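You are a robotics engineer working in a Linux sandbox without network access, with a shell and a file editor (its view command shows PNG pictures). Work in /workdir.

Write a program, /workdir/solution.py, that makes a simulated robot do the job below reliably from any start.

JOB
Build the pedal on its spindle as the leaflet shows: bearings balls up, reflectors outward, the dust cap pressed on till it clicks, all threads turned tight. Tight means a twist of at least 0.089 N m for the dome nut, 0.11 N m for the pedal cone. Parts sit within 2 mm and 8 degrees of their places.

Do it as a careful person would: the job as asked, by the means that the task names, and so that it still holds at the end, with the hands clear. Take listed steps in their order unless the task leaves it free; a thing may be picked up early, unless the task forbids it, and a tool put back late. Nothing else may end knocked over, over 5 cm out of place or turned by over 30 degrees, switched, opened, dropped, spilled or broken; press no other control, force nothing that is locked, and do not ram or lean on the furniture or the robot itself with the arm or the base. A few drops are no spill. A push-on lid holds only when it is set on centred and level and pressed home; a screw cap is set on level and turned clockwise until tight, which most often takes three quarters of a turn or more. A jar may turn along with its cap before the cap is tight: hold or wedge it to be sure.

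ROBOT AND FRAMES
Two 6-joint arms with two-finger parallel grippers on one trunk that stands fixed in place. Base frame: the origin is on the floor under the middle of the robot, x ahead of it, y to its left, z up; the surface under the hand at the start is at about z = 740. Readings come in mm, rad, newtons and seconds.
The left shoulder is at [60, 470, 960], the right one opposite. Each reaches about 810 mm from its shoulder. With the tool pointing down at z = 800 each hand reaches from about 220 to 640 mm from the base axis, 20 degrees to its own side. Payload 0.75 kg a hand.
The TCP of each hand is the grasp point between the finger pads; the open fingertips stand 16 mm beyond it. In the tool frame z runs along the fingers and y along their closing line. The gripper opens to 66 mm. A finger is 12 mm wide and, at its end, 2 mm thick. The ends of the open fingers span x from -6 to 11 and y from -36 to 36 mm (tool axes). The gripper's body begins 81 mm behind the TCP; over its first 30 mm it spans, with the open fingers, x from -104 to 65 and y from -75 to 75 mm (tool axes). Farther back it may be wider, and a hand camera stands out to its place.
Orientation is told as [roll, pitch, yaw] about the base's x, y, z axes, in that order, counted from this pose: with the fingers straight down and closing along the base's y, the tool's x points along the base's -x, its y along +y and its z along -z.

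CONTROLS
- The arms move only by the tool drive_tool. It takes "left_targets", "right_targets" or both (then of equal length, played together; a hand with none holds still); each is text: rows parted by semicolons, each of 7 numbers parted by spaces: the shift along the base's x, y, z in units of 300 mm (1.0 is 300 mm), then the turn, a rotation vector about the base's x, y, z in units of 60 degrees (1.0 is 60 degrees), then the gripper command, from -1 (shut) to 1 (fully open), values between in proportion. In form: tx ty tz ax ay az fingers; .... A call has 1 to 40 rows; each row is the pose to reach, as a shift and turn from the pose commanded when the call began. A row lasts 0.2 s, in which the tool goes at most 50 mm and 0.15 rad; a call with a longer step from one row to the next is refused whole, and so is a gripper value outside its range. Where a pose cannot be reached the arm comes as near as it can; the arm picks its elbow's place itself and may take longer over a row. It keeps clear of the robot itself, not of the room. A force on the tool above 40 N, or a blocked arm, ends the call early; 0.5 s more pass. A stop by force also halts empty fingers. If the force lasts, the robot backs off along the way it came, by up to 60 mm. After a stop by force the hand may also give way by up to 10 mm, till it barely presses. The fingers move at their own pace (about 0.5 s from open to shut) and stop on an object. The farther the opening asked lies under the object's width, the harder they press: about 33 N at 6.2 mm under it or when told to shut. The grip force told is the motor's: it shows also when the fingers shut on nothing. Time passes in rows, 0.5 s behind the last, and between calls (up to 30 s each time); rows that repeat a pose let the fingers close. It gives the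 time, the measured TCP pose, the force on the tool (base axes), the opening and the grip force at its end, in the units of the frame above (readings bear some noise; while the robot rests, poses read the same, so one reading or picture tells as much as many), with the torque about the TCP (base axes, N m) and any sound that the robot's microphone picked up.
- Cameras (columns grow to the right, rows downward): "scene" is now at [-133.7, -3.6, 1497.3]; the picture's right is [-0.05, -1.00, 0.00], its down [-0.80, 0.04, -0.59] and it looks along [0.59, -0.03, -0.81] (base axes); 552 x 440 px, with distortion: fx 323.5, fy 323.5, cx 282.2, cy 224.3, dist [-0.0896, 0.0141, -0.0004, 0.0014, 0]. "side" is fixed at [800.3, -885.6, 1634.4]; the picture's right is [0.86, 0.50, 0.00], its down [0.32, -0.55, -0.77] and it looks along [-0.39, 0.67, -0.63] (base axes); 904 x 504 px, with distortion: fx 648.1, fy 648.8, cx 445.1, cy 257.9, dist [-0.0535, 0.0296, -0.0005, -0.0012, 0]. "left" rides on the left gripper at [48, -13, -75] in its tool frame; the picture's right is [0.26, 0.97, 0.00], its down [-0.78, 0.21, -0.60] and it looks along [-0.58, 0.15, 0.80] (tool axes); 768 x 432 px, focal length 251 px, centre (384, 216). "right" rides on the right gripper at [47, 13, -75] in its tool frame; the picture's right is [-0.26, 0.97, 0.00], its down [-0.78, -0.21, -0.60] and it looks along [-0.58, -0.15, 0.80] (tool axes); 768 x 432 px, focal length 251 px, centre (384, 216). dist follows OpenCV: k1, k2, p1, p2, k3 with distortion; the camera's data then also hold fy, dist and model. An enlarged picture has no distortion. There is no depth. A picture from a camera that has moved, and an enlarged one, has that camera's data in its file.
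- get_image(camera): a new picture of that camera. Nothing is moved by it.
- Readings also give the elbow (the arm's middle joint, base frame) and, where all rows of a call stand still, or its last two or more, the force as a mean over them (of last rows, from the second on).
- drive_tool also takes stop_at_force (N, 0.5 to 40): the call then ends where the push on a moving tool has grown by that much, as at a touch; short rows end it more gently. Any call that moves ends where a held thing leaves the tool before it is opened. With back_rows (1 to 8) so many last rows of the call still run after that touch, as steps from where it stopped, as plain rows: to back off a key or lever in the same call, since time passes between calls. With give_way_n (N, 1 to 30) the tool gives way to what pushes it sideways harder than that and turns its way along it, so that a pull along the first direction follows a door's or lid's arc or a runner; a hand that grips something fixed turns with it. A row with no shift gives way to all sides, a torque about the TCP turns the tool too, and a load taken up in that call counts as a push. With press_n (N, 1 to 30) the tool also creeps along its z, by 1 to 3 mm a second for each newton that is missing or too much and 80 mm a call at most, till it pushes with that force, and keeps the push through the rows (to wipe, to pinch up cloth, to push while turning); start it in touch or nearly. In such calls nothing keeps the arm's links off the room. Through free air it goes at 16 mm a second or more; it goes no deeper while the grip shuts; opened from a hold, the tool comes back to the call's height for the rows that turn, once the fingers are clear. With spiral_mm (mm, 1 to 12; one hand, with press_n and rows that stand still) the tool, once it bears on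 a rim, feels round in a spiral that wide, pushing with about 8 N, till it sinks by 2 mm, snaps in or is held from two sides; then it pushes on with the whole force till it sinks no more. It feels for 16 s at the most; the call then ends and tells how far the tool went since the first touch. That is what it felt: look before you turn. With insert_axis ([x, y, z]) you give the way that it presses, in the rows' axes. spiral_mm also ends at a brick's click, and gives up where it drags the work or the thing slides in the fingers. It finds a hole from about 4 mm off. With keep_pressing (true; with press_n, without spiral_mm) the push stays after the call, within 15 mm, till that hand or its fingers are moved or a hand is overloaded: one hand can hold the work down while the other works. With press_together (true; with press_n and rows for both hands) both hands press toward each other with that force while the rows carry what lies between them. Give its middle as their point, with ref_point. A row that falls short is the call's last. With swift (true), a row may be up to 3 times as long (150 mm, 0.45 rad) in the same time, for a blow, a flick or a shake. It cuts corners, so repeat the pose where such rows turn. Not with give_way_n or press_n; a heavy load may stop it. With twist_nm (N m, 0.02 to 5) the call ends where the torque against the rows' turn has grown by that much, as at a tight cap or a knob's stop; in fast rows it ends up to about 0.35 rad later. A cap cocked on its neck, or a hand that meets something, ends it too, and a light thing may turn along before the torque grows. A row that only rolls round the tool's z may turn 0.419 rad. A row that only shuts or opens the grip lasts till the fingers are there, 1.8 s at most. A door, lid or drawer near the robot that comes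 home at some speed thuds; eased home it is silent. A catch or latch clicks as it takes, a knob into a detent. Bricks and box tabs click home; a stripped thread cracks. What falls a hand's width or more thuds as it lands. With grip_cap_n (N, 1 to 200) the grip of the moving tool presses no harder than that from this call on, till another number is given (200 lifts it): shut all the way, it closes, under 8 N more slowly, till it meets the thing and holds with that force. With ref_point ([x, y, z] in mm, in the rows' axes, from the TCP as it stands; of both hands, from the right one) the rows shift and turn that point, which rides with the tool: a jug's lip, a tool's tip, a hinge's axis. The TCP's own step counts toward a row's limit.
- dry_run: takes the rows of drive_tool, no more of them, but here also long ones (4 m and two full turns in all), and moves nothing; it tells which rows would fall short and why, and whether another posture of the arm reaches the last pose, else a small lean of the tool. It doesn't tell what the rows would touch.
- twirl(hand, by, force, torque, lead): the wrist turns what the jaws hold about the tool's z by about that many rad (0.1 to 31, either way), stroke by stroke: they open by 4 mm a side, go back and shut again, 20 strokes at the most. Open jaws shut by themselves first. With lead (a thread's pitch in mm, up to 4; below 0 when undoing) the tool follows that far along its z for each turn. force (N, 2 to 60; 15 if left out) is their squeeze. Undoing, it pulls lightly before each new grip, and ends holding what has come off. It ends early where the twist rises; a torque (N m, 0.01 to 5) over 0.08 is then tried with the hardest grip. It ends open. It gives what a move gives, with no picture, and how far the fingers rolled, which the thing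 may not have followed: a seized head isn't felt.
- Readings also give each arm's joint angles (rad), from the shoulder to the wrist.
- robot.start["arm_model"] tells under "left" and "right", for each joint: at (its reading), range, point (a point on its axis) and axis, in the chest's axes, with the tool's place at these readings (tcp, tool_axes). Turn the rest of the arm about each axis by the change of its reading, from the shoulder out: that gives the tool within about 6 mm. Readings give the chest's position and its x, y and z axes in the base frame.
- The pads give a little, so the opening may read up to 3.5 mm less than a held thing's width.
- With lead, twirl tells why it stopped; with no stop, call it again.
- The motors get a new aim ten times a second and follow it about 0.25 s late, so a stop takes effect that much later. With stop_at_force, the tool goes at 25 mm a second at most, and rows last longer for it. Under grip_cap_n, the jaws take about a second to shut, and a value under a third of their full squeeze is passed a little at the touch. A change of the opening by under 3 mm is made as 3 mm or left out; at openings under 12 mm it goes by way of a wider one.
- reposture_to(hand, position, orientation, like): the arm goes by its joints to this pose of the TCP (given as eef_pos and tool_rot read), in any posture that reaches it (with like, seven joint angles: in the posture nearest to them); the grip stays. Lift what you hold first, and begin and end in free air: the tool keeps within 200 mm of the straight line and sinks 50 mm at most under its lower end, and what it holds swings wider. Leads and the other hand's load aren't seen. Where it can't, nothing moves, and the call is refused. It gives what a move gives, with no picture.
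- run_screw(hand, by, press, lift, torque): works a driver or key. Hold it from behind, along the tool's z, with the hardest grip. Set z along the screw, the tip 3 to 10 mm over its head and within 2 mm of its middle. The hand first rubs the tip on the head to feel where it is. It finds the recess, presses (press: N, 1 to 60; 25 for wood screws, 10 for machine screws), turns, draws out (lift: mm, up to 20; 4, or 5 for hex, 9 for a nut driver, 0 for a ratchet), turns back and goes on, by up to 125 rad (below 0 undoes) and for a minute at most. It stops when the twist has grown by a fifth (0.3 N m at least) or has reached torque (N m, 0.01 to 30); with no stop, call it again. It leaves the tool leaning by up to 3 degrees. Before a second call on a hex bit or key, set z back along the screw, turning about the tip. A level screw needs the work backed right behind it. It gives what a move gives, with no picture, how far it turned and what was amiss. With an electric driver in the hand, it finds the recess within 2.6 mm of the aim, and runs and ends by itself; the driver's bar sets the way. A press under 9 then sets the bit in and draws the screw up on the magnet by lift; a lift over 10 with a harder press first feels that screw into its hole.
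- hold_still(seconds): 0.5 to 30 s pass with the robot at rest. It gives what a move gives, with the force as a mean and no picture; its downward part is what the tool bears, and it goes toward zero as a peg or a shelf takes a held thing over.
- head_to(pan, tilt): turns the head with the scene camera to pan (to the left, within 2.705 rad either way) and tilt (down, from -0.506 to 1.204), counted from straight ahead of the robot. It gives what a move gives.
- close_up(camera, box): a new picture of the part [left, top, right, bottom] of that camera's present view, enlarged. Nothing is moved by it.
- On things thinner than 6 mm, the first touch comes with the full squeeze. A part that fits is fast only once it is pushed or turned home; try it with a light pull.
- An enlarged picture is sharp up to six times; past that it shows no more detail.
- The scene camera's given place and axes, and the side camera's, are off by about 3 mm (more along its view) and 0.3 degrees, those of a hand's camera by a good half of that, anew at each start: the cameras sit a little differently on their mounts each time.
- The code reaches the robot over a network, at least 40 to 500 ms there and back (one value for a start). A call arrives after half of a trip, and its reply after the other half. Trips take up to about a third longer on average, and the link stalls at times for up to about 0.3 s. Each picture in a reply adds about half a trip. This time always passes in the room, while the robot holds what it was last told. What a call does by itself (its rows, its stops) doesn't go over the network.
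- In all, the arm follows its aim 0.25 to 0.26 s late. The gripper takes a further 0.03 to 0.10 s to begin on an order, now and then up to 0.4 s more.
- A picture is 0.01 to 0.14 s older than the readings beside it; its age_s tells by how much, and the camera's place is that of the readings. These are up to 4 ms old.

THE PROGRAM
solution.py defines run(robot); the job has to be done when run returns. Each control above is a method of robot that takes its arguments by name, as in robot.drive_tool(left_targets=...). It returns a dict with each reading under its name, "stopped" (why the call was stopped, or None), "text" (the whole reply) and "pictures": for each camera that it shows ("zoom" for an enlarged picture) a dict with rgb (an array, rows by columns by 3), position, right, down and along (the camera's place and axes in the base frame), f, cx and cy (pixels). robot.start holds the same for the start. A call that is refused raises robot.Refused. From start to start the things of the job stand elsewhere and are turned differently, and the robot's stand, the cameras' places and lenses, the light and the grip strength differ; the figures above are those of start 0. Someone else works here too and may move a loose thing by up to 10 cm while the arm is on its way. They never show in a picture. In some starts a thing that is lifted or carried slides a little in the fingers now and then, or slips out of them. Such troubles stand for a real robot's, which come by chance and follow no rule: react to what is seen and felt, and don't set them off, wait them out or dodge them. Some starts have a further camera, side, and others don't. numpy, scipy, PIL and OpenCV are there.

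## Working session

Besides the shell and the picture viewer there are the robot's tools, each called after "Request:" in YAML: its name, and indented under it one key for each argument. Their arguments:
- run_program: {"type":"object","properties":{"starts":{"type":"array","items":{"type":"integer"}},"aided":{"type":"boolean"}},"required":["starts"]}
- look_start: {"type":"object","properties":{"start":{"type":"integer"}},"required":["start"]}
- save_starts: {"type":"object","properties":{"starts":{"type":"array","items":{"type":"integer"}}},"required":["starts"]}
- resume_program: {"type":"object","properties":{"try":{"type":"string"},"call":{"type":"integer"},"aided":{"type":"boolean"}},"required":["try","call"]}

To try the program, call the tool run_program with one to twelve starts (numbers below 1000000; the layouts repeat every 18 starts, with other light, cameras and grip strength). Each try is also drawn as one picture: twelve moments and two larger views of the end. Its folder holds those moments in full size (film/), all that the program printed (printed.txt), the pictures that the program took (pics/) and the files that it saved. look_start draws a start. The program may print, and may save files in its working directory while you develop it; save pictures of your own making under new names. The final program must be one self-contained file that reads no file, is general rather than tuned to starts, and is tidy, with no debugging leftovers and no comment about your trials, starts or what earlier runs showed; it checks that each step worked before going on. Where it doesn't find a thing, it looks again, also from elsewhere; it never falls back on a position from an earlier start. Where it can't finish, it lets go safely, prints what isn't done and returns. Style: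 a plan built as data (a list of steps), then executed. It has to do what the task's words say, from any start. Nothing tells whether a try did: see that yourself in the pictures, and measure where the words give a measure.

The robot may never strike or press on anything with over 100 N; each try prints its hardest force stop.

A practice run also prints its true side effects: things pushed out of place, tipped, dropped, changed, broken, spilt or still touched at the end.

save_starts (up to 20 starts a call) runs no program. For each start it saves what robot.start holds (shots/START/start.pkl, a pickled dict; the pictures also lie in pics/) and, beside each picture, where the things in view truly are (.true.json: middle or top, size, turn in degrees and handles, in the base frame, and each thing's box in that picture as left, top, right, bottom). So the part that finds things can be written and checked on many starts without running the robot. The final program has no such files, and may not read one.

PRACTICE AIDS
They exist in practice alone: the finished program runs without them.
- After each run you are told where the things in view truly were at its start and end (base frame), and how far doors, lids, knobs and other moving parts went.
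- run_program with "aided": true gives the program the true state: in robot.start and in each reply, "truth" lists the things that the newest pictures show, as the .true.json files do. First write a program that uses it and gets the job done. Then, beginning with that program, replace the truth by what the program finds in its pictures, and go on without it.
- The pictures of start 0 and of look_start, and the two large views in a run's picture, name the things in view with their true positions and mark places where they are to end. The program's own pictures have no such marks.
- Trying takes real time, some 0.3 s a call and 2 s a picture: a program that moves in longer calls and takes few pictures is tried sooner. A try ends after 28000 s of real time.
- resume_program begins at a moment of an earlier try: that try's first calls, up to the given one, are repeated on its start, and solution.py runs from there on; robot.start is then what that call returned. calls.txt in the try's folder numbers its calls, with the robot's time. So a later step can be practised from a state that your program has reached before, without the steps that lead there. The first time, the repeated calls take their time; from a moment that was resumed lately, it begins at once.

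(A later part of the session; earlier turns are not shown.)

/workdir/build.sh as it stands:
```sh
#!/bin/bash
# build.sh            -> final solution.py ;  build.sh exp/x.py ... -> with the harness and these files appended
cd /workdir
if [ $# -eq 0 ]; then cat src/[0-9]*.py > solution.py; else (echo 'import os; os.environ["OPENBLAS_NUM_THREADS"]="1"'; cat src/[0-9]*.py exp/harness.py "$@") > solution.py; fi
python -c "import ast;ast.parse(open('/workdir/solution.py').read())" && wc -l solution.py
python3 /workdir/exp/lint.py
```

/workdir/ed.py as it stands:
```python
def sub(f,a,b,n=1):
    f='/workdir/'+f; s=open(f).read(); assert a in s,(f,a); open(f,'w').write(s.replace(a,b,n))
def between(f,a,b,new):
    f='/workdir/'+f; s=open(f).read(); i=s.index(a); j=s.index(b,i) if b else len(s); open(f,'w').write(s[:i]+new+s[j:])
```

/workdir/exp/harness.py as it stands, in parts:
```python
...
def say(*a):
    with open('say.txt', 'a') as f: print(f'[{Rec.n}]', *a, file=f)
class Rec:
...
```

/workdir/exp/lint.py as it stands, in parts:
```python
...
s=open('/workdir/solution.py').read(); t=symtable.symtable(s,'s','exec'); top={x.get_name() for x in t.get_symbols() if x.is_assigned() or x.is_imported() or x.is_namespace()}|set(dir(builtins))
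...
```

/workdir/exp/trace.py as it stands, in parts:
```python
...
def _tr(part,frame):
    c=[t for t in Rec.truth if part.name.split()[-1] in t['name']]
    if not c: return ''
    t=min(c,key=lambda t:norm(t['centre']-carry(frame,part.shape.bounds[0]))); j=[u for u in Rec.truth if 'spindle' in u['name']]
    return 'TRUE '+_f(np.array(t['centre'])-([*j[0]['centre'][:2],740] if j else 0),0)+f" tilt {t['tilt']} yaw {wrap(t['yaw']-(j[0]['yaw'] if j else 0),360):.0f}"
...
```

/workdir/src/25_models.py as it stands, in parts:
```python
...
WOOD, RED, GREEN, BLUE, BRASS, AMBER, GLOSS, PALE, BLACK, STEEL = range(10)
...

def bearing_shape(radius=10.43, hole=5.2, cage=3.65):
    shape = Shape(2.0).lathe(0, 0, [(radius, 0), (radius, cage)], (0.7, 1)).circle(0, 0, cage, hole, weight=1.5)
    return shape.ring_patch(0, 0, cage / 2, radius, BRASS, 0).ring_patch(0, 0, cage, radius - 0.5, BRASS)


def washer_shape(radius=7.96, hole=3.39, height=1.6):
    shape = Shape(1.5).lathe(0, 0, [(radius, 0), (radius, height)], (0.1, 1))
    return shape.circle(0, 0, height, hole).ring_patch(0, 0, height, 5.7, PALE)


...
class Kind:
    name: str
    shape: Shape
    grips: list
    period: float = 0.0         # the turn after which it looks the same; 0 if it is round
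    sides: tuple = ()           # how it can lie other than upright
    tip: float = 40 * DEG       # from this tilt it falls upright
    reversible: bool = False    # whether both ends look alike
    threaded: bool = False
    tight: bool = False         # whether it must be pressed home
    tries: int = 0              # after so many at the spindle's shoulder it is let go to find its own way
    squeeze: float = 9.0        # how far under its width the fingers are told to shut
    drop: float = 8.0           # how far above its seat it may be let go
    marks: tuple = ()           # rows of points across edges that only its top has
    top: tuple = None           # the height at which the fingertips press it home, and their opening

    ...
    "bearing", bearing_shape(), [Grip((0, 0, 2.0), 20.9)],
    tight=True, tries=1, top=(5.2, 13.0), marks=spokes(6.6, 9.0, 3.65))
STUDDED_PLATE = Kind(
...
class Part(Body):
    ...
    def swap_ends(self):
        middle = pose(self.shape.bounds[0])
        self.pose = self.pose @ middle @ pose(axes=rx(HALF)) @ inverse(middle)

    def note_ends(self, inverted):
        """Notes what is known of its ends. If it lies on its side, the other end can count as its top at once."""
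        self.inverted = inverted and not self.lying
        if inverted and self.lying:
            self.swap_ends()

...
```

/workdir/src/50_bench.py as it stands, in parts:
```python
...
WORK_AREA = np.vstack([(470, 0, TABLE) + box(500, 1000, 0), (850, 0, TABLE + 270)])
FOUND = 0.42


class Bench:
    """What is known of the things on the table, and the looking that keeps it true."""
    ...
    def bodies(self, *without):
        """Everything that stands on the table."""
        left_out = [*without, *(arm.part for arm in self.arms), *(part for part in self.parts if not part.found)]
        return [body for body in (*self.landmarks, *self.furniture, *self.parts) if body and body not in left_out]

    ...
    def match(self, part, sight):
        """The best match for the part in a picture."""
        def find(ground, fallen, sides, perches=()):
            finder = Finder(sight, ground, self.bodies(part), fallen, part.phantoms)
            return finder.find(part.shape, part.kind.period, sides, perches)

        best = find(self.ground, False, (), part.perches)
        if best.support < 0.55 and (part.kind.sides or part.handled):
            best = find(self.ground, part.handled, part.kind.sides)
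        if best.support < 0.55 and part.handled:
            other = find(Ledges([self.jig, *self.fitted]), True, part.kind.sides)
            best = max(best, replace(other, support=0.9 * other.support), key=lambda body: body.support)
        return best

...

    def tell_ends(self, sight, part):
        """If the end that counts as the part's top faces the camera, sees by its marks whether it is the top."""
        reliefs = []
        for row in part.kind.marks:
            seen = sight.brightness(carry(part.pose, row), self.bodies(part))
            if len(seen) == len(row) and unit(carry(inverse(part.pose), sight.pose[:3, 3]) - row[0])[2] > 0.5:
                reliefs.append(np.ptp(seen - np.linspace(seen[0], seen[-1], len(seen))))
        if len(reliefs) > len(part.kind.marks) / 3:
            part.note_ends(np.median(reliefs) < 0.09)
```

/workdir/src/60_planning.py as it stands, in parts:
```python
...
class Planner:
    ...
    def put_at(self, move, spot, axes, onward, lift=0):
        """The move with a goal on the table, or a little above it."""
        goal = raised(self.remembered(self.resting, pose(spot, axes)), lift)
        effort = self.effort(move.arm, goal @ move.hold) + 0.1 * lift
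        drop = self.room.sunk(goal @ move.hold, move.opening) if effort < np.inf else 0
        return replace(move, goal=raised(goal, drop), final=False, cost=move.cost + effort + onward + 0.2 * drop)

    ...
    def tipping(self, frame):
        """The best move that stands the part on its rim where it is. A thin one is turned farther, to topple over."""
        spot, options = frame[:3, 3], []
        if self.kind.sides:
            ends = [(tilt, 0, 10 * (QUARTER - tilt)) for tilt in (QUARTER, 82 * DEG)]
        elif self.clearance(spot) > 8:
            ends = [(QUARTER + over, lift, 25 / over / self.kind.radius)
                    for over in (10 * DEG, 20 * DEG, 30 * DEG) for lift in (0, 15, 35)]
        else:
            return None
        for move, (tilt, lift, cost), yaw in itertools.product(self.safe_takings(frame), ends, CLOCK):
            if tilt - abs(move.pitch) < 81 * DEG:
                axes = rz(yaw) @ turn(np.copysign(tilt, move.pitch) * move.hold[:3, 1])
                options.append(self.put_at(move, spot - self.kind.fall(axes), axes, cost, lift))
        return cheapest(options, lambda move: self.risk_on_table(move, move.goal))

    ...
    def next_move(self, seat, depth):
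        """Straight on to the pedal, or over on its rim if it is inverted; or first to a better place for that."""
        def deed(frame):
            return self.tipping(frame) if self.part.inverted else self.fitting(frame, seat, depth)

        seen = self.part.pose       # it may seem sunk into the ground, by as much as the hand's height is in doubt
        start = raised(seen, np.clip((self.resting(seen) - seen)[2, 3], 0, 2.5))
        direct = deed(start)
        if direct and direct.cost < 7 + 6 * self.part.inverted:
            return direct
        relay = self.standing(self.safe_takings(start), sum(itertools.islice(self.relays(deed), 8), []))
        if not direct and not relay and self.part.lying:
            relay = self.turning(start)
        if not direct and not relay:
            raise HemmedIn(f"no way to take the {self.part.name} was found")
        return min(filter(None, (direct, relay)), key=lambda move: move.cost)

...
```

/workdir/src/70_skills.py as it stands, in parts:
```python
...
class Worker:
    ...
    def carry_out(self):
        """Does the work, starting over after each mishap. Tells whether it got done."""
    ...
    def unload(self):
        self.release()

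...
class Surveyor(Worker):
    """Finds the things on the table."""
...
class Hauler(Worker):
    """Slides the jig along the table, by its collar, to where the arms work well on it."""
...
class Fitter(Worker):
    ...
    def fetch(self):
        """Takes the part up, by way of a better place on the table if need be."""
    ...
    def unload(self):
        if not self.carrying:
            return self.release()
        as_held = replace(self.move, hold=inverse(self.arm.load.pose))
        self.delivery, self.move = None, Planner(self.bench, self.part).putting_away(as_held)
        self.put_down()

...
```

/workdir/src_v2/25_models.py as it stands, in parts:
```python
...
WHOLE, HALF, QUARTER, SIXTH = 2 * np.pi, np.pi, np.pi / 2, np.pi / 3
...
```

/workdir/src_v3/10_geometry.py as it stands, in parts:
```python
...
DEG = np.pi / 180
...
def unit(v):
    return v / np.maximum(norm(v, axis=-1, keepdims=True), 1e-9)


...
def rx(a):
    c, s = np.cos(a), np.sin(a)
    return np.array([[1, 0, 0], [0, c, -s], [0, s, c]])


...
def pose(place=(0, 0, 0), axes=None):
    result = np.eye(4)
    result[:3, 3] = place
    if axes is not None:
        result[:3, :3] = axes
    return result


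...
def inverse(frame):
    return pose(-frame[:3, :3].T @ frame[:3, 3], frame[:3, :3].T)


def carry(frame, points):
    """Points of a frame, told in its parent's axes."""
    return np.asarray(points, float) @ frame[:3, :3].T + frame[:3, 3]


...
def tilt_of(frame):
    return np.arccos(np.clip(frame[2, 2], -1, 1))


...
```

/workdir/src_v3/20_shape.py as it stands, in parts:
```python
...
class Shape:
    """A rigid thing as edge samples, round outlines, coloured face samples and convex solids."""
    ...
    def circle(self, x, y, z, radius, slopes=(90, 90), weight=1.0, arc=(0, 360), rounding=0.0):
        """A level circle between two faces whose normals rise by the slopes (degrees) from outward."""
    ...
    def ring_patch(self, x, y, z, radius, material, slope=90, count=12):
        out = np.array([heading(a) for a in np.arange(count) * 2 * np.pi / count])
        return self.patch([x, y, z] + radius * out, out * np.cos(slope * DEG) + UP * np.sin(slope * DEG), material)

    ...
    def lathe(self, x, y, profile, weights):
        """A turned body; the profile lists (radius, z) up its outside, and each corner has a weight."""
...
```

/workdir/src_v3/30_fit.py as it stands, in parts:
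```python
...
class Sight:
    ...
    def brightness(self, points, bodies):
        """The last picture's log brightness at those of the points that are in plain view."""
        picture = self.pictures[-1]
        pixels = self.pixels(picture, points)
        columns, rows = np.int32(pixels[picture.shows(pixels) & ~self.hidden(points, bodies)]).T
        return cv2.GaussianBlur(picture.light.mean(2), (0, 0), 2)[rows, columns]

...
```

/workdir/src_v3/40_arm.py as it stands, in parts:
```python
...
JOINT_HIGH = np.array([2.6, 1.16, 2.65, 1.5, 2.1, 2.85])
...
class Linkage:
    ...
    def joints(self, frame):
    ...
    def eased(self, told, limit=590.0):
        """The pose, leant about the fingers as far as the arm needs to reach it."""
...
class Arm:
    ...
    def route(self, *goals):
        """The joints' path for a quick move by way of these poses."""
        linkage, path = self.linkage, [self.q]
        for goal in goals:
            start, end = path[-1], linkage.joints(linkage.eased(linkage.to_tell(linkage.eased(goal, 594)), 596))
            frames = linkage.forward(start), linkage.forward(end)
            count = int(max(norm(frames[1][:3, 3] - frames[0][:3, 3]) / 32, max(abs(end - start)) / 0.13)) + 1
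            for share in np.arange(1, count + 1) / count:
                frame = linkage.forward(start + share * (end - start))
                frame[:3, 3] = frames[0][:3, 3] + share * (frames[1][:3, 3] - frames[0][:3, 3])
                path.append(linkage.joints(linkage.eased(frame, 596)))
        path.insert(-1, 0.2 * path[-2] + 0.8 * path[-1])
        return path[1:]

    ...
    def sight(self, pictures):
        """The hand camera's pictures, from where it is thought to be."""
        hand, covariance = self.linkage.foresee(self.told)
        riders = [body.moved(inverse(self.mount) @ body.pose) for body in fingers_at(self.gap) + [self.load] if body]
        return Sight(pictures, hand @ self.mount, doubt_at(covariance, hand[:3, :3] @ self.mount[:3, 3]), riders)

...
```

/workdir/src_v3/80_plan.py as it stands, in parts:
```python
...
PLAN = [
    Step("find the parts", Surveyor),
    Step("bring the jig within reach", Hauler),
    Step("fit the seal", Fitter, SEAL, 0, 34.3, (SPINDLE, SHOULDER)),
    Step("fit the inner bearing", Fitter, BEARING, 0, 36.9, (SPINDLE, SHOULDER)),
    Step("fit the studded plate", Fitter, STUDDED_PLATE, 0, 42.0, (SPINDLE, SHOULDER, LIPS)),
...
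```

```bash
cd /workdir; cat > _e.py <<'E'
from ed import *
f='src/25_models.py'
between(f,'def bearing_shape(','def washer_shape(','''def bearing_shape(radius=10.43, hole=5.2, cage=3.65):
    shape = Shape(2.0).lathe(0, 0, [(radius, 0), (radius, cage)], (0.7, 1)).ring_patch(0, 0, cage / 2, radius, BRASS, 0)
    for z, slope in ((cage, 90), (0, -90)):
        shape.circle(0, 0, z, hole, (slope, slope), 1.5).ring_patch(0, 0, z, radius - 0.5, BRASS, slope)
    return shape


''')
sub(f,'''    tight=True, tries=1, top=(5.2, 13.0), marks=''','''    sides=(rx(QUARTER),), reversible=True, tight=True, tries=1, top=(5.2, 13.0), marks=''',1)
sub(f,'# whether both ends look alike','# whether both ends have the same outline',1)
f='src/50_bench.py'
sub(f,'best = find(self.ground, part.handled, part.kind.sides)','best = find(self.ground, part.handled, part.kind.sides, () if part.handled else part.perches)',1)
sub(f,'''        reliefs = []
''','''        if part.lying and carry(inverse(part.pose), sight.pose[:3, 3])[2] < 0:
            part.swap_ends()
            part.note_ends(self.shows_marks(sight, part) is not True)
        reliefs = []
''',1)
between(f,'    def tell_ends(',None,'''    def relief(self, sight, part):
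        """How strongly the marks of the part's top show; nan unless that end is in plain view."""
        reliefs, eye = [], carry(inverse(part.pose), sight.pose[:3, 3])
        for row in part.kind.marks:
            seen = sight.brightness(carry(part.pose, row), self.bodies(part))
            if len(seen) == len(row) and unit(eye - row[0])[2] > 0.5:
                reliefs.append(np.ptp(seen - np.linspace(seen[0], seen[-1], len(seen))))
        return np.median(reliefs) if len(reliefs) > len(part.kind.marks) / 3 else np.nan

    def tell_ends(self, sight, part):
        """Sees by its marks which end of the part is the top. One that lies on its side may show either end."""
        relief = self.relief(sight, part)
        if not np.isnan(relief):
            part.note_ends(relief < MARKED)
        elif part.lying:
            part.swap_ends()
            part.note_ends(not self.relief(sight, part) > 2 * MARKED)


''')
sub(f,'FOUND = 0.42\n','FOUND = 0.42\nMARKED = 0.09       # a plain face varies less in its log brightness\n',1)
f='src/40_arm.py'
sub(f,'''                path.append(linkage.joints(linkage.eased(frame, 596)))
''','''                path.append(linkage.joints(linkage.eased(frame, 596)))
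                path[-1][4] = min(path[-1][4], JOINT_HIGH[4] + 0.06)
''',1)
E
python3 _e.py
cat > exp/e16.py <<'E'
# bearing: turned over blind, then detection
class _Done(Exception): pass
_BLIND=[False]
_te=Bench.tell_ends
def _tell(b,sight,part):
    r=b.relief(sight,part); z=part.pose[:3,2]
    if not _BLIND[0]: _te(b,sight,part)
    say(f'  NOTE ENDS {_BLIND[0]} {r:.2f} sup {part.support:.2f} inv',part.inverted,'swap',z@part.pose[:3,2]<0,f'tilt {tilt_of(part.pose)/DEG:.0f}',_tr(part,part.pose))
Bench.tell_ends=_tell
class _Flip(Fitter):
    def work(s):
        if not s.arm.load: s.fetch()
        s.unload(); say('NOTE STATE',_tr(s.part,s.part.pose))
def run(robot):
    robot=Rec(robot); b=Bench(robot)
    try:
        Surveyor(b,PLAN[0]).carry_out(); Hauler(b,PLAN[1]).carry_out()
        w=_Flip(b,PLAN[3]); w.part.inverted=_BLIND[0]=True; say('NOTE RESULT blind',w.carry_out())
        part=w.part; _BLIND[0]=False; w=_Flip(b,PLAN[3]); w.part=part; say('NOTE RESULT seeing',w.carry_out())
    except Exception: say(_tb.format_exc())
E
./build.sh exp/trace.py exp/e16.py; awk 'length>120{print FILENAME": "FNR}' src/*.py
```

```text
2951 solution.py
```

Request:
run_program:
  starts: [143,144,146,148,151,154]
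  aided: true

```text
start 143: the program ran to its end; ended at 325 s after 203 calls; force stops 0; side effects: none; picture: runs/051_start143/film.png
truly, at the start (base frame, mm): pedal spindle middle [411.0, 19.0, 805.0], turned -103.0 degrees; blue seal middle [468.0, -122.0, 758.0], turned -78.0 degrees; pedal bearing middle [480.0, -178.0, 760.0], turned -78.0 degrees; studded end plate middle [592.0, 142.0, 780.0], turned 81.0 degrees; pedal barrel middle [403.0, 226.0, 782.0], turned 11.0 degrees; rubber tread block middle [450.0, 260.0, 782.0], turned -109.0 degrees; amber reflector middle [610.0, -233.0, 779.0], turned -78.0 degrees; rubber tread block middle [467.0, 202.0, 782.0], turned 164.0 degrees; amber reflector middle [620.0, -280.0, 779.0], turned -78.0 degrees; outer end plate middle [393.0, 330.0, 762.0], turned -79.0 degrees; pedal washer middle [492.0, -237.0, 759.0], turned -78.0 degrees; pedal washer middle [503.0, -291.0, 759.0], turned -78.0 degrees; pedal bearing middle [548.0, -220.0, 760.0], turned -78.0 degrees; dome nut middle [600.0, -190.0, 756.0], turned 49.0 degrees; dome nut middle [521.0, -129.0, 756.0], turned 49.0 degrees; pedal cone middle [512.0, -333.0, 753.0], turned -125.0 degrees
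truly, at the end (base frame, mm): pedal spindle middle [363.0, -37.0, 805.0], turned -107.0 degrees; blue seal middle [468.0, -122.0, 758.0], turned -78.0 degrees; pedal bearing middle [419.0, -234.0, 743.0], turned 91.0 degrees; studded end plate middle [592.0, 142.0, 780.0], turned 81.0 degrees; pedal barrel middle [403.0, 226.0, 782.0], turned 11.0 degrees; rubber tread block middle [450.0, 260.0, 782.0], turned -109.0 degrees; amber reflector middle [610.0, -233.0, 779.0], turned -78.0 degrees; rubber tread block middle [467.0, 202.0, 782.0], turned 164.0 degrees; amber reflector middle [620.0, -280.0, 779.0], turned -78.0 degrees; outer end plate middle [393.0, 330.0, 762.0], turned -79.0 degrees; pedal washer middle [492.0, -237.0, 759.0], turned -78.0 degrees; pedal washer middle [503.0, -290.0, 759.0], turned -78.0 degrees; pedal bearing middle [548.0, -220.0, 760.0], turned -78.0 degrees; dome nut middle [601.0, -190.0, 756.0], turned 49.0 degrees; dome nut middle [521.0, -129.0, 756.0], turned 49.0 degrees; pedal cone middle [512.0, -333.0, 753.0], turned -125.0 degrees
fit the inner bearing: the bearing is not where it was
fit the inner bearing: the bearing is not where it was

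start 144: the program ran to its end; ended at 190 s after 149 calls; force stops 0; side effects: none; picture: runs/051_start144/film.png
truly, at the start (base frame, mm): pedal spindle middle [371.0, -68.0, 805.0], turned -86.0 degrees; blue seal middle [313.0, -188.0, 758.0], turned -95.0 degrees; pedal bearing middle [308.0, -245.0, 760.0], turned -95.0 degrees; studded end plate middle [484.0, 87.0, 789.0], turned -7.0 degrees; pedal barrel middle [431.0, 136.0, 782.0], turned 151.0 degrees; rubber tread block middle [378.0, 132.0, 782.0], turned 58.0 degrees; amber reflector middle [418.0, -334.0, 779.0], turned -95.0 degrees; rubber tread block middle [484.0, 163.0, 782.0], turned -27.0 degrees; amber reflector middle [413.0, -382.0, 779.0], turned -95.0 degrees; outer end plate middle [379.0, 280.0, 762.0], turned -99.0 degrees; pedal washer middle [303.0, -305.0, 759.0], turned -95.0 degrees; pedal washer middle [298.0, -359.0, 759.0], turned -95.0 degrees; pedal bearing middle [362.0, -305.0, 760.0], turned -95.0 degrees; dome nut middle [369.0, -272.0, 756.0], turned -50.0 degrees; dome nut middle [376.0, -228.0, 756.0], turned -180.0 degrees; pedal cone middle [358.0, -175.0, 753.0], turned 104.0 degrees
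truly, at the end (base frame, mm): pedal spindle middle [300.0, -8.0, 805.0], turned -83.0 degrees; blue seal middle [312.0, -188.0, 758.0], turned -95.0 degrees; pedal bearing middle [370.0, -129.0, 743.0], turned -102.0 degrees; studded end plate middle [484.0, 87.0, 789.0], turned -7.0 degrees; pedal barrel middle [431.0, 136.0, 782.0], turned 151.0 degrees; rubber tread block middle [378.0, 132.0, 782.0], turned 58.0 degrees; amber reflector middle [418.0, -335.0, 779.0], turned -95.0 degrees; rubber tread block middle [484.0, 163.0, 782.0], turned -27.0 degrees; amber reflector middle [414.0, -383.0, 779.0], turned -95.0 degrees; outer end plate middle [379.0, 280.0, 762.0], turned -99.0 degrees; pedal washer middle [303.0, -305.0, 759.0], turned -95.0 degrees; pedal washer middle [298.0, -360.0, 759.0], turned -95.0 degrees; pedal bearing middle [362.0, -305.0, 760.0], turned -95.0 degrees; dome nut middle [369.0, -272.0, 756.0], turned -50.0 degrees; dome nut middle [376.0, -228.0, 756.0], turned 180.0 degrees; pedal cone middle [358.0, -175.0, 753.0], turned 104.0 degrees

start 146: the program ran to its end; ended at 373 s after 243 calls; force stops 1, the hardest at 40 N; side effects: none; picture: runs/051_start146/film.png
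truly, at the start (base frame, mm): pedal spindle middle [525.0, -39.0, 805.0], turned 69.0 degrees; blue seal middle [378.0, -158.0, 758.0], turned -101.0 degrees; pedal bearing middle [367.0, -214.0, 760.0], turned -101.0 degrees; studded end plate middle [614.0, 316.0, 791.0], turned 103.0 degrees; pedal barrel middle [532.0, 225.0, 782.0], turned -135.0 degrees; rubber tread block middle [571.0, 128.0, 782.0], turned 143.0 degrees; amber reflector middle [467.0, -315.0, 779.0], turned -101.0 degrees; rubber tread block middle [527.0, 164.0, 782.0], turned -44.0 degrees; amber reflector middle [458.0, -362.0, 779.0], turned -101.0 degrees; outer end plate middle [503.0, 286.0, 762.0], turned -106.0 degrees; pedal washer middle [356.0, -273.0, 759.0], turned -101.0 degrees; pedal washer middle [346.0, -327.0, 759.0], turned -101.0 degrees; pedal bearing middle [415.0, -279.0, 760.0], turned -101.0 degrees; dome nut middle [461.0, -233.0, 756.0], turned 105.0 degrees; dome nut middle [493.0, -278.0, 756.0], turned 17.0 degrees; pedal cone middle [301.0, -326.0, 750.0], turned 81.0 degrees
truly, at the end (base frame, mm): pedal spindle middle [320.0, -6.0, 805.0], turned 67.0 degrees; blue seal middle [378.0, -158.0, 758.0], turned -101.0 degrees; pedal bearing middle [266.0, -183.0, 743.0], turned -78.0 degrees; studded end plate middle [614.0, 316.0, 791.0], turned 103.0 degrees; pedal barrel middle [532.0, 225.0, 782.0], turned -135.0 degrees; rubber tread block middle [571.0, 128.0, 782.0], turned 143.0 degrees; amber reflector middle [467.0, -315.0, 779.0], turned -101.0 degrees; rubber tread block middle [527.0, 164.0, 782.0], turned -44.0 degrees; amber reflector middle [458.0, -362.0, 779.0], turned -101.0 degrees; outer end plate middle [503.0, 286.0, 762.0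], turned -106.0 degrees; pedal washer middle [356.0, -273.0, 759.0], turned -101.0 degrees; pedal washer middle [346.0, -327.0, 759.0], turned -101.0 degrees; pedal bearing middle [415.0, -279.0, 760.0], turned -101.0 degrees; dome nut middle [462.0, -233.0, 756.0], turned 105.0 degrees; dome nut middle [493.0, -278.0, 756.0], turned 17.0 degrees; pedal cone middle [301.0, -326.0, 750.0], turned 81.0 degrees
fit the inner bearing: the bearing is not where it was
fit the inner bearing: stopped in row 6 (right hand): the held thing left the tool; the commanded pose is now the measured one

start 148: the program ran to its end; ended at 278 s after 179 calls; force stops 0; side effects: none; picture: runs/051_start148/film.png
truly, at the start (base frame, mm): pedal spindle middle [434.0, -35.0, 805.0], turned 154.0 degrees; blue seal middle [324.0, -164.0, 758.0], turned -88.0 degrees; pedal bearing middle [326.0, -221.0, 760.0], turned -88.0 degrees; studded end plate middle [518.0, 292.0, 785.0], turned 149.0 degrees; pedal barrel middle [387.0, 261.0, 782.0], turned 116.0 degrees; rubber tread block middle [377.0, 174.0, 782.0], turned -156.0 degrees; amber reflector middle [446.0, -296.0, 779.0], turned -88.0 degrees; rubber tread block middle [334.0, 132.0, 782.0], turned -90.0 degrees; amber reflector middle [448.0, -344.0, 779.0], turned -88.0 degrees; outer end plate middle [335.0, 289.0, 762.0], turned -90.0 degrees; pedal washer middle [328.0, -281.0, 759.0], turned -88.0 degrees; pedal washer middle [330.0, -336.0, 759.0], turned -88.0 degrees; pedal bearing middle [387.0, -274.0, 760.0], turned -88.0 degrees; dome nut middle [460.0, -244.0, 756.0], turned 164.0 degrees; dome nut middle [358.0, -178.0, 756.0], turned 33.0 degrees; pedal cone middle [296.0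, -386.0, 750.0], turned -67.0 degrees
truly, at the end (base frame, mm): pedal spindle middle [330.0, 9.0, 805.0], turned 155.0 degrees; blue seal middle [324.0, -164.0, 758.0], turned -88.0 degrees; pedal bearing middle [356.0, -240.0, 752.0], turned 100.0 degrees; studded end plate middle [518.0, 292.0, 785.0], turned 149.0 degrees; pedal barrel middle [387.0, 261.0, 782.0], turned 116.0 degrees; rubber tread block middle [377.0, 174.0, 782.0], turned -156.0 degrees; amber reflector middle [446.0, -297.0, 779.0], turned -88.0 degrees; rubber tread block middle [334.0, 132.0, 782.0], turned -90.0 degrees; amber reflector middle [448.0, -345.0, 779.0], turned -88.0 degrees; outer end plate middle [335.0, 289.0, 762.0], turned -90.0 degrees; pedal washer middle [328.0, -281.0, 759.0], turned -88.0 degrees; pedal washer middle [330.0, -336.0, 759.0], turned -88.0 degrees; pedal bearing middle [387.0, -274.0, 760.0], turned -88.0 degrees; dome nut middle [460.0, -244.0, 756.0], turned 164.0 degrees; dome nut middle [358.0, -178.0, 756.0], turned 33.0 degrees; pedal cone middle [296.0, -386.0, 750.0], turned -68.0 degrees
fit the inner bearing: the bearing is not where it was

start 151: the program ran to its end; ended at 227 s after 166 calls; force stops 0; side effects: none; picture: runs/051_start151/film.png
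truly, at the start (base frame, mm): pedal spindle middle [443.0, 10.0, 805.0], turned -102.0 degrees; blue seal middle [403.0, -135.0, 758.0], turned -87.0 degrees; pedal bearing middle [406.0, -192.0, 760.0], turned -87.0 degrees; studded end plate middle [605.0, 296.0, 749.0], turned -80.0 degrees; pedal barrel middle [453.0, 211.0, 782.0], turned 36.0 degrees; rubber tread block middle [450.0, 271.0, 782.0], turned -88.0 degrees; amber reflector middle [526.0, -266.0, 779.0], turned -87.0 degrees; rubber tread block middle [447.0, 159.0, 782.0], turned 27.0 degrees; amber reflector middle [529.0, -314.0, 779.0], turned -87.0 degrees; outer end plate middle [400.0, 314.0, 762.0], turned -90.0 degrees; pedal washer middle [408.0, -252.0, 759.0], turned -87.0 degrees; pedal washer middle [411.0, -307.0, 759.0], turned -87.0 degrees; pedal bearing middle [467.0, -244.0, 760.0], turned -87.0 degrees; dome nut middle [521.0, -227.0, 756.0], turned -28.0 degrees; dome nut middle [470.0, -126.0, 756.0], turned -26.0 degrees; pedal cone middle [546.0, -354.0, 749.0], turned -13.0 degrees
truly, at the end (base frame, mm): pedal spindle middle [314.0, 3.0, 805.0], turned -109.0 degrees; blue seal middle [403.0, -136.0, 758.0], turned -87.0 degrees; pedal bearing middle [432.0, -173.0, 752.0], turned 125.0 degrees; studded end plate middle [605.0, 296.0, 749.0], turned -80.0 degrees; pedal barrel middle [453.0, 211.0, 782.0], turned 36.0 degrees; rubber tread block middle [450.0, 271.0, 782.0], turned -88.0 degrees; amber reflector middle [526.0, -267.0, 779.0], turned -87.0 degrees; rubber tread block middle [447.0, 159.0, 782.0], turned 27.0 degrees; amber reflector middle [529.0, -314.0, 779.0], turned -87.0 degrees; outer end plate middle [400.0, 314.0, 762.0], turned -90.0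 degrees; pedal washer middle [409.0, -252.0, 759.0], turned -87.0 degrees; pedal washer middle [411.0, -307.0, 759.0], turned -87.0 degrees; pedal bearing middle [467.0, -244.0, 760.0], turned -87.0 degrees; dome nut middle [521.0, -227.0, 756.0], turned -28.0 degrees; dome nut middle [470.0, -127.0, 756.0], turned -26.0 degrees; pedal cone middle [546.0, -354.0, 749.0], turned -13.0 degrees
fit the inner bearing: the bearing is not where it was

start 154: the program ran to its end; ended at 248 s after 176 calls; force stops 0; side effects: none; picture: runs/051_start154/film.png
truly, at the start (base frame, mm): pedal spindle middle [436.0, 25.0, 805.0], turned -171.0 degrees; blue seal middle [356.0, -117.0, 758.0], turned -90.0 degrees; pedal bearing middle [356.0, -174.0, 760.0], turned -90.0 degrees; studded end plate middle [526.0, 374.0, 788.0], turned -23.0 degrees; pedal barrel middle [452.0, 294.0, 782.0], turned 147.0 degrees; rubber tread block middle [378.0, 271.0, 782.0], turned 97.0 degrees; amber reflector middle [473.0, -254.0, 779.0], turned -90.0 degrees; rubber tread block middle [429.0, 225.0, 782.0], turned 36.0 degrees; amber reflector middle [473.0, -302.0, 779.0], turned -90.0 degrees; outer end plate middle [368.0, 360.0, 762.0], turned -83.0 degrees; pedal washer middle [356.0, -234.0, 759.0], turned -90.0 degrees; pedal washer middle [356.0, -289.0, 759.0], turned -90.0 degrees; pedal bearing middle [415.0, -229.0, 760.0], turned -90.0 degrees; dome nut middle [462.0, -111.0, 756.0], turned -48.0 degrees; dome nut middle [415.0, -167.0, 756.0], turned -90.0 degrees; pedal cone middle [426.0, -297.0, 753.0], turned 16.0 degrees
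truly, at the end (base frame, mm): pedal spindle middle [323.0, -5.0, 805.0], turned -171.0 degrees; blue seal middle [356.0, -118.0, 758.0], turned -90.0 degrees; pedal bearing middle [387.0, -145.0, 752.0], turned -63.0 degrees; studded end plate middle [526.0, 374.0, 788.0], turned -23.0 degrees; pedal barrel middle [452.0, 294.0, 782.0], turned 147.0 degrees; rubber tread block middle [378.0, 271.0, 782.0], turned 97.0 degrees; amber reflector middle [473.0, -254.0, 779.0], turned -90.0 degrees; rubber tread block middle [429.0, 225.0, 782.0], turned 36.0 degrees; amber reflector middle [473.0, -302.0, 779.0], turned -90.0 degrees; outer end plate middle [368.0, 360.0, 762.0], turned -83.0 degrees; pedal washer middle [356.0, -235.0, 759.0], turned -90.0 degrees; pedal washer middle [356.0, -289.0, 759.0], turned -90.0 degrees; pedal bearing middle [415.0, -229.0, 760.0], turned -90.0 degrees; dome nut middle [462.0, -111.0, 756.0], turned -48.0 degrees; dome nut middle [415.0, -167.0, 756.0], turned -90.0 degrees; pedal cone middle [427.0, -297.0, 753.0], turned 16.0 degrees
fit the inner bearing: the bearing is not where it was
```

```bash
cd /workdir; for r in runs/051_*; do echo == $r; grep -E "PLAN|NOTE|TROUBLE|SEATED|RECOVER" $r/say.txt | grep -v "jig" | sed -e 's/pick lean/L/; s/put lean/P/; s/ cpu.*//; s/final=False//; s/bearing: //; s/w20.9//; s/NOTE //' | cut -c1-105 | uniq | head -62; done
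```

```text
== runs/051_start143
[80] PLAN right  pitch-40 L-40 az177 P50 az-15 at [483 -175 759]  cost 7.1
[85]   ENDS True 0.45 sup 0.86 inv True swap False tilt 0 TRUE [117 -141 20] tilt 0 yaw 29
[120] TROUBLE the bearing is not where it was
[120] RECOVER 1 TRUE [135 -140 12] tilt 0 yaw -131
[129] PLAN right  pitch0 L-0 az30 P0 az43 at [364 -34 777] final=True cost 1.9
[133]   ENDS True 0.45 sup 0.84 inv False swap False tilt 0 TRUE [135 -140 12] tilt 0 yaw -131
[147] PLAN right  pitch0 L1 az30 P1 az30 at [410 -140 740]  cost 0.5
[158]   ENDS True 0.39 sup 0.87 inv False swap False tilt 0 TRUE [44 -106 3] tilt 0 yaw -128
[158] STATE TRUE [44 -106 3] tilt 0 yaw -128
[160] RESULT blind True
[160] PLAN right  pitch0 L0 az30 P0 az43 at [364 -34 777] final=True cost 1.8
[164]   ENDS False 0.39 sup 0.79 inv False swap False tilt 0 TRUE [44 -106 3] tilt 0 yaw -128
[167] TROUBLE the bearing is not where it was
[167] RECOVER 1 TRUE [24 -169 3] tilt 0 yaw -125
[176] PLAN right  pitch0 L0 az75 P0 az58 at [364 -34 777] final=True cost 1.9
[180]   ENDS False 0.37 sup 0.83 inv False swap False tilt 0 TRUE [24 -169 3] tilt 0 yaw -125
[191] PLAN right  pitch0 L0 az75 P0 az45 at [420 -230 740]  cost 0.1
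[201]   ENDS False 0.42 sup 0.88 inv False swap False tilt 0 TRUE [56 -197 3] tilt 0 yaw -162
[201] STATE TRUE [56 -197 3] tilt 0 yaw -162
[203] RESULT seeing True
== runs/051_start144
[60] PLAN right  pitch40 L40 az115 P-42 az60 at [305 -250 759]  cost 6.7
[64]   ENDS True 0.28 sup 0.72 inv True swap False tilt 0 TRUE [8 -237 20] tilt 0 yaw -12
[95]   ENDS True 0.39 sup 0.59 inv False swap False tilt 0 TRUE [8 -264 12] tilt 0 yaw -20
[95] PLAN right  pitch0 L0 az45 P0 az51 at [299 -11 777] final=True cost 2.1
[98]   ENDS True 0.41 sup 0.89 inv False swap False tilt 0 TRUE [8 -264 12] tilt 0 yaw -20
[111] PLAN right  pitch0 L1 az45 P1 az45 at [370 -130 740]  cost 0.6
[120]   ENDS True 0.35 sup 0.87 inv False swap False tilt 0 TRUE [69 -122 3] tilt 0 yaw -19
[120] STATE TRUE [69 -122 3] tilt 0 yaw -19
[122] RESULT blind True
[122] PLAN right  pitch0 L0 az60 P0 az66 at [299 -11 777] final=True cost 1.8
[126]   ENDS False 0.36 sup 0.84 inv False swap False tilt 0 TRUE [69 -122 3] tilt 0 yaw -19
[138] PLAN right  pitch0 L0 az60 P0 az60 at [370 -130 740]  cost 0.1
[147]   ENDS False 0.35 sup 0.84 inv False swap False tilt 0 TRUE [70 -121 3] tilt 0 yaw -19
[147] STATE TRUE [70 -121 3] tilt 0 yaw -19
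[149] RESULT seeing True
== runs/051_start146
[73] PLAN right  pitch-40 L-40 az79 P50 az-60 at [371 -215 759]  cost 6.4
[77]   ENDS True 0.36 sup 0.82 inv True swap False tilt 0 TRUE [47 -208 20] tilt 0 yaw -168
[110] TROUBLE the bearing is not where it was
[110] RECOVER 1 TRUE [49 -226 15] tilt 24 yaw 5
[119] PLAN right  pitch10 L-12 az-104 P10 az52 at [323 -6 777] final=True cost 1.7
[123]   ENDS True 0.41 sup 0.82 inv False swap False tilt 23 TRUE [49 -226 15] tilt 24 yaw 5
[123] PLAN right  pitch10 L-13 az-104 P10 az52 at [323 -6 777] final=True cost 1.9
[126]   ENDS True 0.40 sup 0.83 inv False swap False tilt 23 TRUE [49 -226 15] tilt 24 yaw 5
[140] PLAN right  pitch10 L-15 az-104 P9 az45 at [440 -100 742]  cost 1.0
[151]   ENDS True 0.37 sup 0.81 inv False swap False tilt 0 TRUE [116 -96 3] tilt 0 yaw 157
[151] STATE TRUE [116 -96 3] tilt 0 yaw 157
[153] RESULT blind True
[153] PLAN right  pitch0 L0 az45 P0 az52 at [323 -6 777] final=True cost 1.9
[157]   ENDS False 0.35 sup 0.86 inv False swap False tilt 0 TRUE [116 -96 3] tilt 0 yaw 157
[172] PLAN right  pitch0 L-1 az45 P-1 az45 at [320 -110 740]  cost 0.1
[173] TROUBLE stopped in row 6 (right hand): the held thing left the tool; the commanded pose is now the 
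[173] RECOVER 1 
[182] PLAN right  pitch0 L-0 az45 P0 az52 at [323 -6 777] final=True cost 1.9
[186]   ENDS False 0.01 sup 0.86 inv True swap False tilt 0 
[186] PLAN left  pitch50 L50 az-105 P-40 az75 at [425 -71 750]  cost 13.5
[192]   ENDS False nan sup 0.84 inv True swap False tilt 0 
[215]   ENDS False nan sup 0.71 inv False swap False tilt 90 TRUE [104 -64 10] tilt 90 yaw -82
[215] PLAN right  pitch-50 L42 az75 P-50 az-23 at [323 -6 777] final=True cost 7.5
[221]   ENDS False 0.24 sup 0.73 inv False swap False tilt 90 TRUE [104 -64 10] tilt 90 yaw -82
[232] PLAN right  pitch-50 L43 az75 P-20 az30 at [271 -180 745]  cost 1.9
[241]   ENDS False 0.28 sup 0.95 inv False swap False tilt 0 TRUE [-54 -177 3] tilt 0 yaw -145
[241] STATE TRUE [-54 -177 3] tilt 0 yaw -145
[243] RESULT seeing True
== runs/051_start148
[57] PLAN right  pitch-40 L-40 az107 P50 az-75 at [328 -225 759]  cost 6.3
[61]   ENDS True 0.40 sup 0.85 inv True swap False tilt 0 TRUE [-4 -230 20] tilt 0 yaw 117
[92] TROUBLE the bearing is not where it was
[92] RECOVER 1 TRUE [-2 -212 12] tilt 180 yaw 122
[100] PLAN right  pitch0 L0 az45 P0 az50 at [331 6 777] final=True cost 2.0
[104]   ENDS True 0.01 sup 0.87 inv False swap False tilt 0 TRUE [-2 -212 12] tilt 180 yaw 122
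[113] PLAN right  pitch0 L0 az45 P-0 az45 at [370 -100 740]  cost 0.2
[123]   ENDS True 0.01 sup 0.89 inv False swap False tilt 0 TRUE [37 -108 3] tilt 180 yaw 122
[123] STATE TRUE [37 -108 3] tilt 180 yaw 122
[125] RESULT blind True
[125] PLAN right  pitch0 L0 az30 P0 az65 at [331 6 777] final=True cost 1.8
[129]   ENDS False 0.03 sup 0.85 inv True swap False tilt 0 TRUE [37 -108 3] tilt 180 yaw 122
[129] PLAN right  pitch-40 L-40 az-15 P42 az165 at [367 -100 750]  cost 13.2
[132]   ENDS False 0.02 sup 0.88 inv True swap False tilt 0 TRUE [37 -108 3] tilt 180 yaw 122
[153]   ENDS False nan sup 0.80 inv False swap False tilt 90 TRUE [36 -112 10] tilt 90 yaw -79
[153] PLAN right  pitch-50 L40 az-14 P-50 az-40 at [331 6 777] final=True cost 6.8
[157]   ENDS False 0.23 sup 0.77 inv False swap False tilt 90 TRUE [36 -112 10] tilt 90 yaw -79
[168] PLAN right  pitch-50 L40 az-14 P-20 az45 at [361 -239 754]  cost 1.9
[177]   ENDS False 0.45 sup 0.96 inv False swap False tilt 0 TRUE [26 -249 12] tilt 0 yaw -55
[177] STATE TRUE [26 -249 12] tilt 0 yaw -55
[179] RESULT seeing True
== runs/051_start151
[57] PLAN right  pitch-40 L-40 az153 P50 az-30 at [403 -194 759]  cost 6.0
[62]   ENDS True 0.50 sup 0.83 inv True swap False tilt 0 TRUE [92 -195 20] tilt 0 yaw 22
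[98] TROUBLE the bearing is not where it was
[98] RECOVER 1 TRUE [110 -195 12] tilt 0 yaw -126
[106] PLAN right  pitch0 L-0 az30 P0 az71 at [309 2 777] final=True cost 1.8
[110]   ENDS True 0.42 sup 0.84 inv False swap False tilt 0 TRUE [110 -195 12] tilt 0 yaw -126
[125] PLAN right  pitch0 L-0 az30 P0 az30 at [430 -170 749]  cost 0.1
[134]   ENDS True 0.40 sup 0.91 inv False swap False tilt 0 TRUE [119 -175 12] tilt 0 yaw -125
[134] STATE TRUE [119 -175 12] tilt 0 yaw -125
[136] RESULT blind True
[136] PLAN right  pitch0 L0 az45 P0 az56 at [309 2 777] final=True cost 1.8
[140]   ENDS False 0.42 sup 0.90 inv False swap False tilt 0 TRUE [119 -175 12] tilt 0 yaw -125
[154] PLAN right  pitch0 L-0 az45 P-0 az45 at [430 -170 749]  cost 0.1
[164]   ENDS False 0.41 sup 0.91 inv False swap False tilt 0 TRUE [118 -176 12] tilt 0 yaw -126
[164] STATE TRUE [118 -176 12] tilt 0 yaw -126
[166] RESULT seeing True
== runs/051_start154
[78] PLAN right  pitch-40 L-40 az-15 P50 az-45 at [360 -174 759]  cost 7.0
[82]   ENDS True 0.39 sup 0.85 inv True swap False tilt 0 TRUE [33 -169 20] tilt 0 yaw 81
[110] TROUBLE the bearing is not where it was
[110] RECOVER 1 TRUE [60 -220 12] tilt 0 yaw 108
[118] PLAN right  pitch0 L0 az30 P0 az69 at [325 -3 777] final=True cost 1.9
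[122]   ENDS True 0.47 sup 0.90 inv False swap False tilt 0 TRUE [60 -220 12] tilt 0 yaw 108
[135] PLAN right  pitch0 L-0 az30 P-0 az30 at [390 -140 749]  cost 0.1
[145]   ENDS True 0.41 sup 0.90 inv False swap False tilt 0 TRUE [64 -139 12] tilt 0 yaw 108
[145] STATE TRUE [64 -139 12] tilt 0 yaw 108
[147] RESULT blind True
[147] PLAN right  pitch0 L-0 az45 P0 az54 at [325 -3 777] final=True cost 1.8
[151]   ENDS False 0.44 sup 0.90 inv False swap False tilt 0 TRUE [64 -139 12] tilt 0 yaw 108
[164] PLAN right  pitch0 L1 az45 P1 az45 at [390 -140 749]  cost 0.4
[174]   ENDS False 0.41 sup 0.91 inv False swap False tilt 0 TRUE [64 -140 12] tilt 0 yaw 108
[174] STATE TRUE [64 -140 12] tilt 0 yaw 108
[176] RESULT seeing True
```

```bash
cd /workdir; cat > _e.py <<'E'
from ed import *
f='src/60_planning.py'
sub(f,'''            ends = [(QUARTER + over, lift, 25 / over / self.kind.radius)
                    for over in (10 * DEG, 20 * DEG, 30 * DEG) for lift in (0, 15, 35)]
''','''            ends = [(QUARTER + over * DEG, lift, 30 / over) for over in (10, 20, 30) for lift in (0, 15, 35)]
''',1)
sub(f,'"""Straight on to the pedal, or over on its rim if it is inverted; or first to a better place for that."""','"""Straight on to the pedal, or a turn over its rim if it is inverted; or first to a better place for that."""',1)
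E
python3 _e.py; ./build.sh; awk 'length>120{print FILENAME": "FNR}' src/*.py; (cd exp; python3 lint.py x); diff -r src_v3 src | grep '^>' ; grep -n "open(\|pickle\|truth\|say(\|os\." solution.py; rm -rf src_v4; cp -r src src_v4
```

```text
2814 solution.py
UNUSED run
>     shape = Shape(2.0).lathe(0, 0, [(radius, 0), (radius, cage)], (0.7, 1)).ring_patch(0, 0, cage / 2, radius, BRASS, 0)
>     for z, slope in ((cage, 90), (0, -90)):
>         shape.circle(0, 0, z, hole, (slope, slope), 1.5).ring_patch(0, 0, z, radius - 0.5, BRASS, slope)
>     return shape
>     reversible: bool = False    # whether both ends have the same outline
>     marks: tuple = ()           # rows of points across edges that only its top has
>     def fall(self, axes):
>         """How far its middle goes if it is too thin to stay on its rim, and is let go leaning over so."""
>         topples = axes[2, 2] < 0 and not self.sides
>         return topples * self.radius * (1 + axes[2, 2]) * unit(axes[:, 2] * (1, 1, 0))
> 
> 
> def spokes(inner, outer, z):
>     return tuple(np.linspace(inner * heading(yaw), outer * heading(yaw), 10) + z * UP for yaw in all_round(15 * DEG))
> 
> BEARING = Kind(
>     "bearing", bearing_shape(), [Grip((0, 0, 2.0), 20.9)],
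>     sides=(rx(QUARTER),), reversible=True, tight=True, tries=1, top=(5.2, 13.0), marks=spokes(6.6, 9.0, 3.65))
>     marks=tuple(np.linspace((x, 5 * side, 66), (x, 9.5 * side, 66), 10) for x in (8, 9.5, 11) for side in (-1, 1)))
>     HALF, top=(8.0, 22.0), marks=spokes(9.0, 13.5, 5.0))
> CAP = Kind("dust cap", cap_shape(), [Grip((0, 0, 9.0), 29.5)], sides=(rx(QUARTER),), squeeze=4.5, top=(19.0, 12.5))
>                 path[-1][4] = min(path[-1][4], JOINT_HIGH[4] + 0.06)
> MARKED = 0.09       # a plain face varies less in its log brightness
>             best = find(self.ground, part.handled, part.kind.sides, () if part.handled else part.perches)
>         if afresh and part.kind.marks:
>     def relief(self, sight, part):
>         """How strongly the marks of the part's top show; nan unless that end is in plain view."""
>         reliefs, eye = [], carry(inverse(part.pose), sight.pose[:3, 3])
>         for row in part.kind.marks:
>             seen = sight.brightness(carry(part.pose, row), self.bodies(part))
>             if len(seen) == len(row) and unit(eye - row[0])[2] > 0.5:
>                 reliefs.append(np.ptp(seen - np.linspace(seen[0], seen[-1], len(seen))))
>         return np.median(reliefs) if len(reliefs) > len(part.kind.marks) / 3 else np.nan
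> 
>         """Sees by its marks which end of the part is the top. One that lies on its side may show either end."""
>         relief = self.relief(sight, part)
>         if not np.isnan(relief):
>             part.note_ends(relief < MARKED)
>         elif part.lying:
>             part.swap_ends()
>             part.note_ends(not self.relief(sight, part) > 2 * MARKED)
>     def clearance(self, spots):
>         """How far the part would keep from everything at these spots, however it is turned."""
>         return KDTree(np.vstack(self.room.clouds)[:, :2]).query(spots[..., :2])[0] - self.kind.radius
> 
>         clear = self.clearance(spots)
>     def put_at(self, move, spot, axes, onward, lift=0):
>         """The move with a goal on the table, or a little above it."""
>         goal = raised(self.remembered(self.resting, pose(spot, axes)), lift)
>         effort = self.effort(move.arm, goal @ move.hold) + 0.1 * lift
>         """The best move that stands the part on its rim where it is. A thin one is turned farther, to topple over."""
>         spot, options = frame[:3, 3], []
>         if self.kind.sides:
>             ends = [(tilt, 0, 10 * (QUARTER - tilt)) for tilt in (QUARTER, 82 * DEG)]
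>         elif self.clearance(spot) > 8:
>             ends = [(QUARTER + over * DEG, lift, 30 / over) for over in (10, 20, 30) for lift in (0, 15, 35)]
>         else:
>             return None
>         for move, (tilt, lift, cost), yaw in itertools.product(self.safe_takings(frame), ends, CLOCK):
>             if tilt - abs(move.pitch) < 81 * DEG:
>                 axes = rz(yaw) @ turn(np.copysign(tilt, move.pitch) * move.hold[:3, 1])
>                 options.append(self.put_at(move, spot - self.kind.fall(axes), axes, cost, lift))
>         """Straight on to the pedal, or a turn over its rim if it is inverted; or first to a better place for that."""
>         seen = self.part.pose       # it may seem sunk into the ground, by as much as the hand's height is in doubt
>         start = raised(seen, np.clip((self.resting(seen) - seen)[2, 3], 0, 2.5))
>         direct = deed(start)
>         relay = self.standing(self.safe_takings(start), sum(itertools.islice(self.relays(deed), 8), []))
>             relay = self.turning(start)
>         fall = part.kind.fall(goal[:3, :3])
>         part.pose = bench.ground.rested(part.shape, part.kind.settled(goal[:3, :3]), (part.middle + fall)[None])[0]
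>         part.note_ends(part.inverted and not fall.any())
> class Balked(Trouble):
>     """A part does not go over what it is to go on."""
> 
> 
>         raise Balked(f"the {self.part.name} would not go on")
>         try:
>             super().put_on()
>         except Balked:      # it has room to spare, so a mishap must have turned it over
>             self.part.inverted = self.carrying and bool(self.part.snags)
>             self.unload()
>             raise
>             raise Trouble(f"the {self.part.name} did not click")
```

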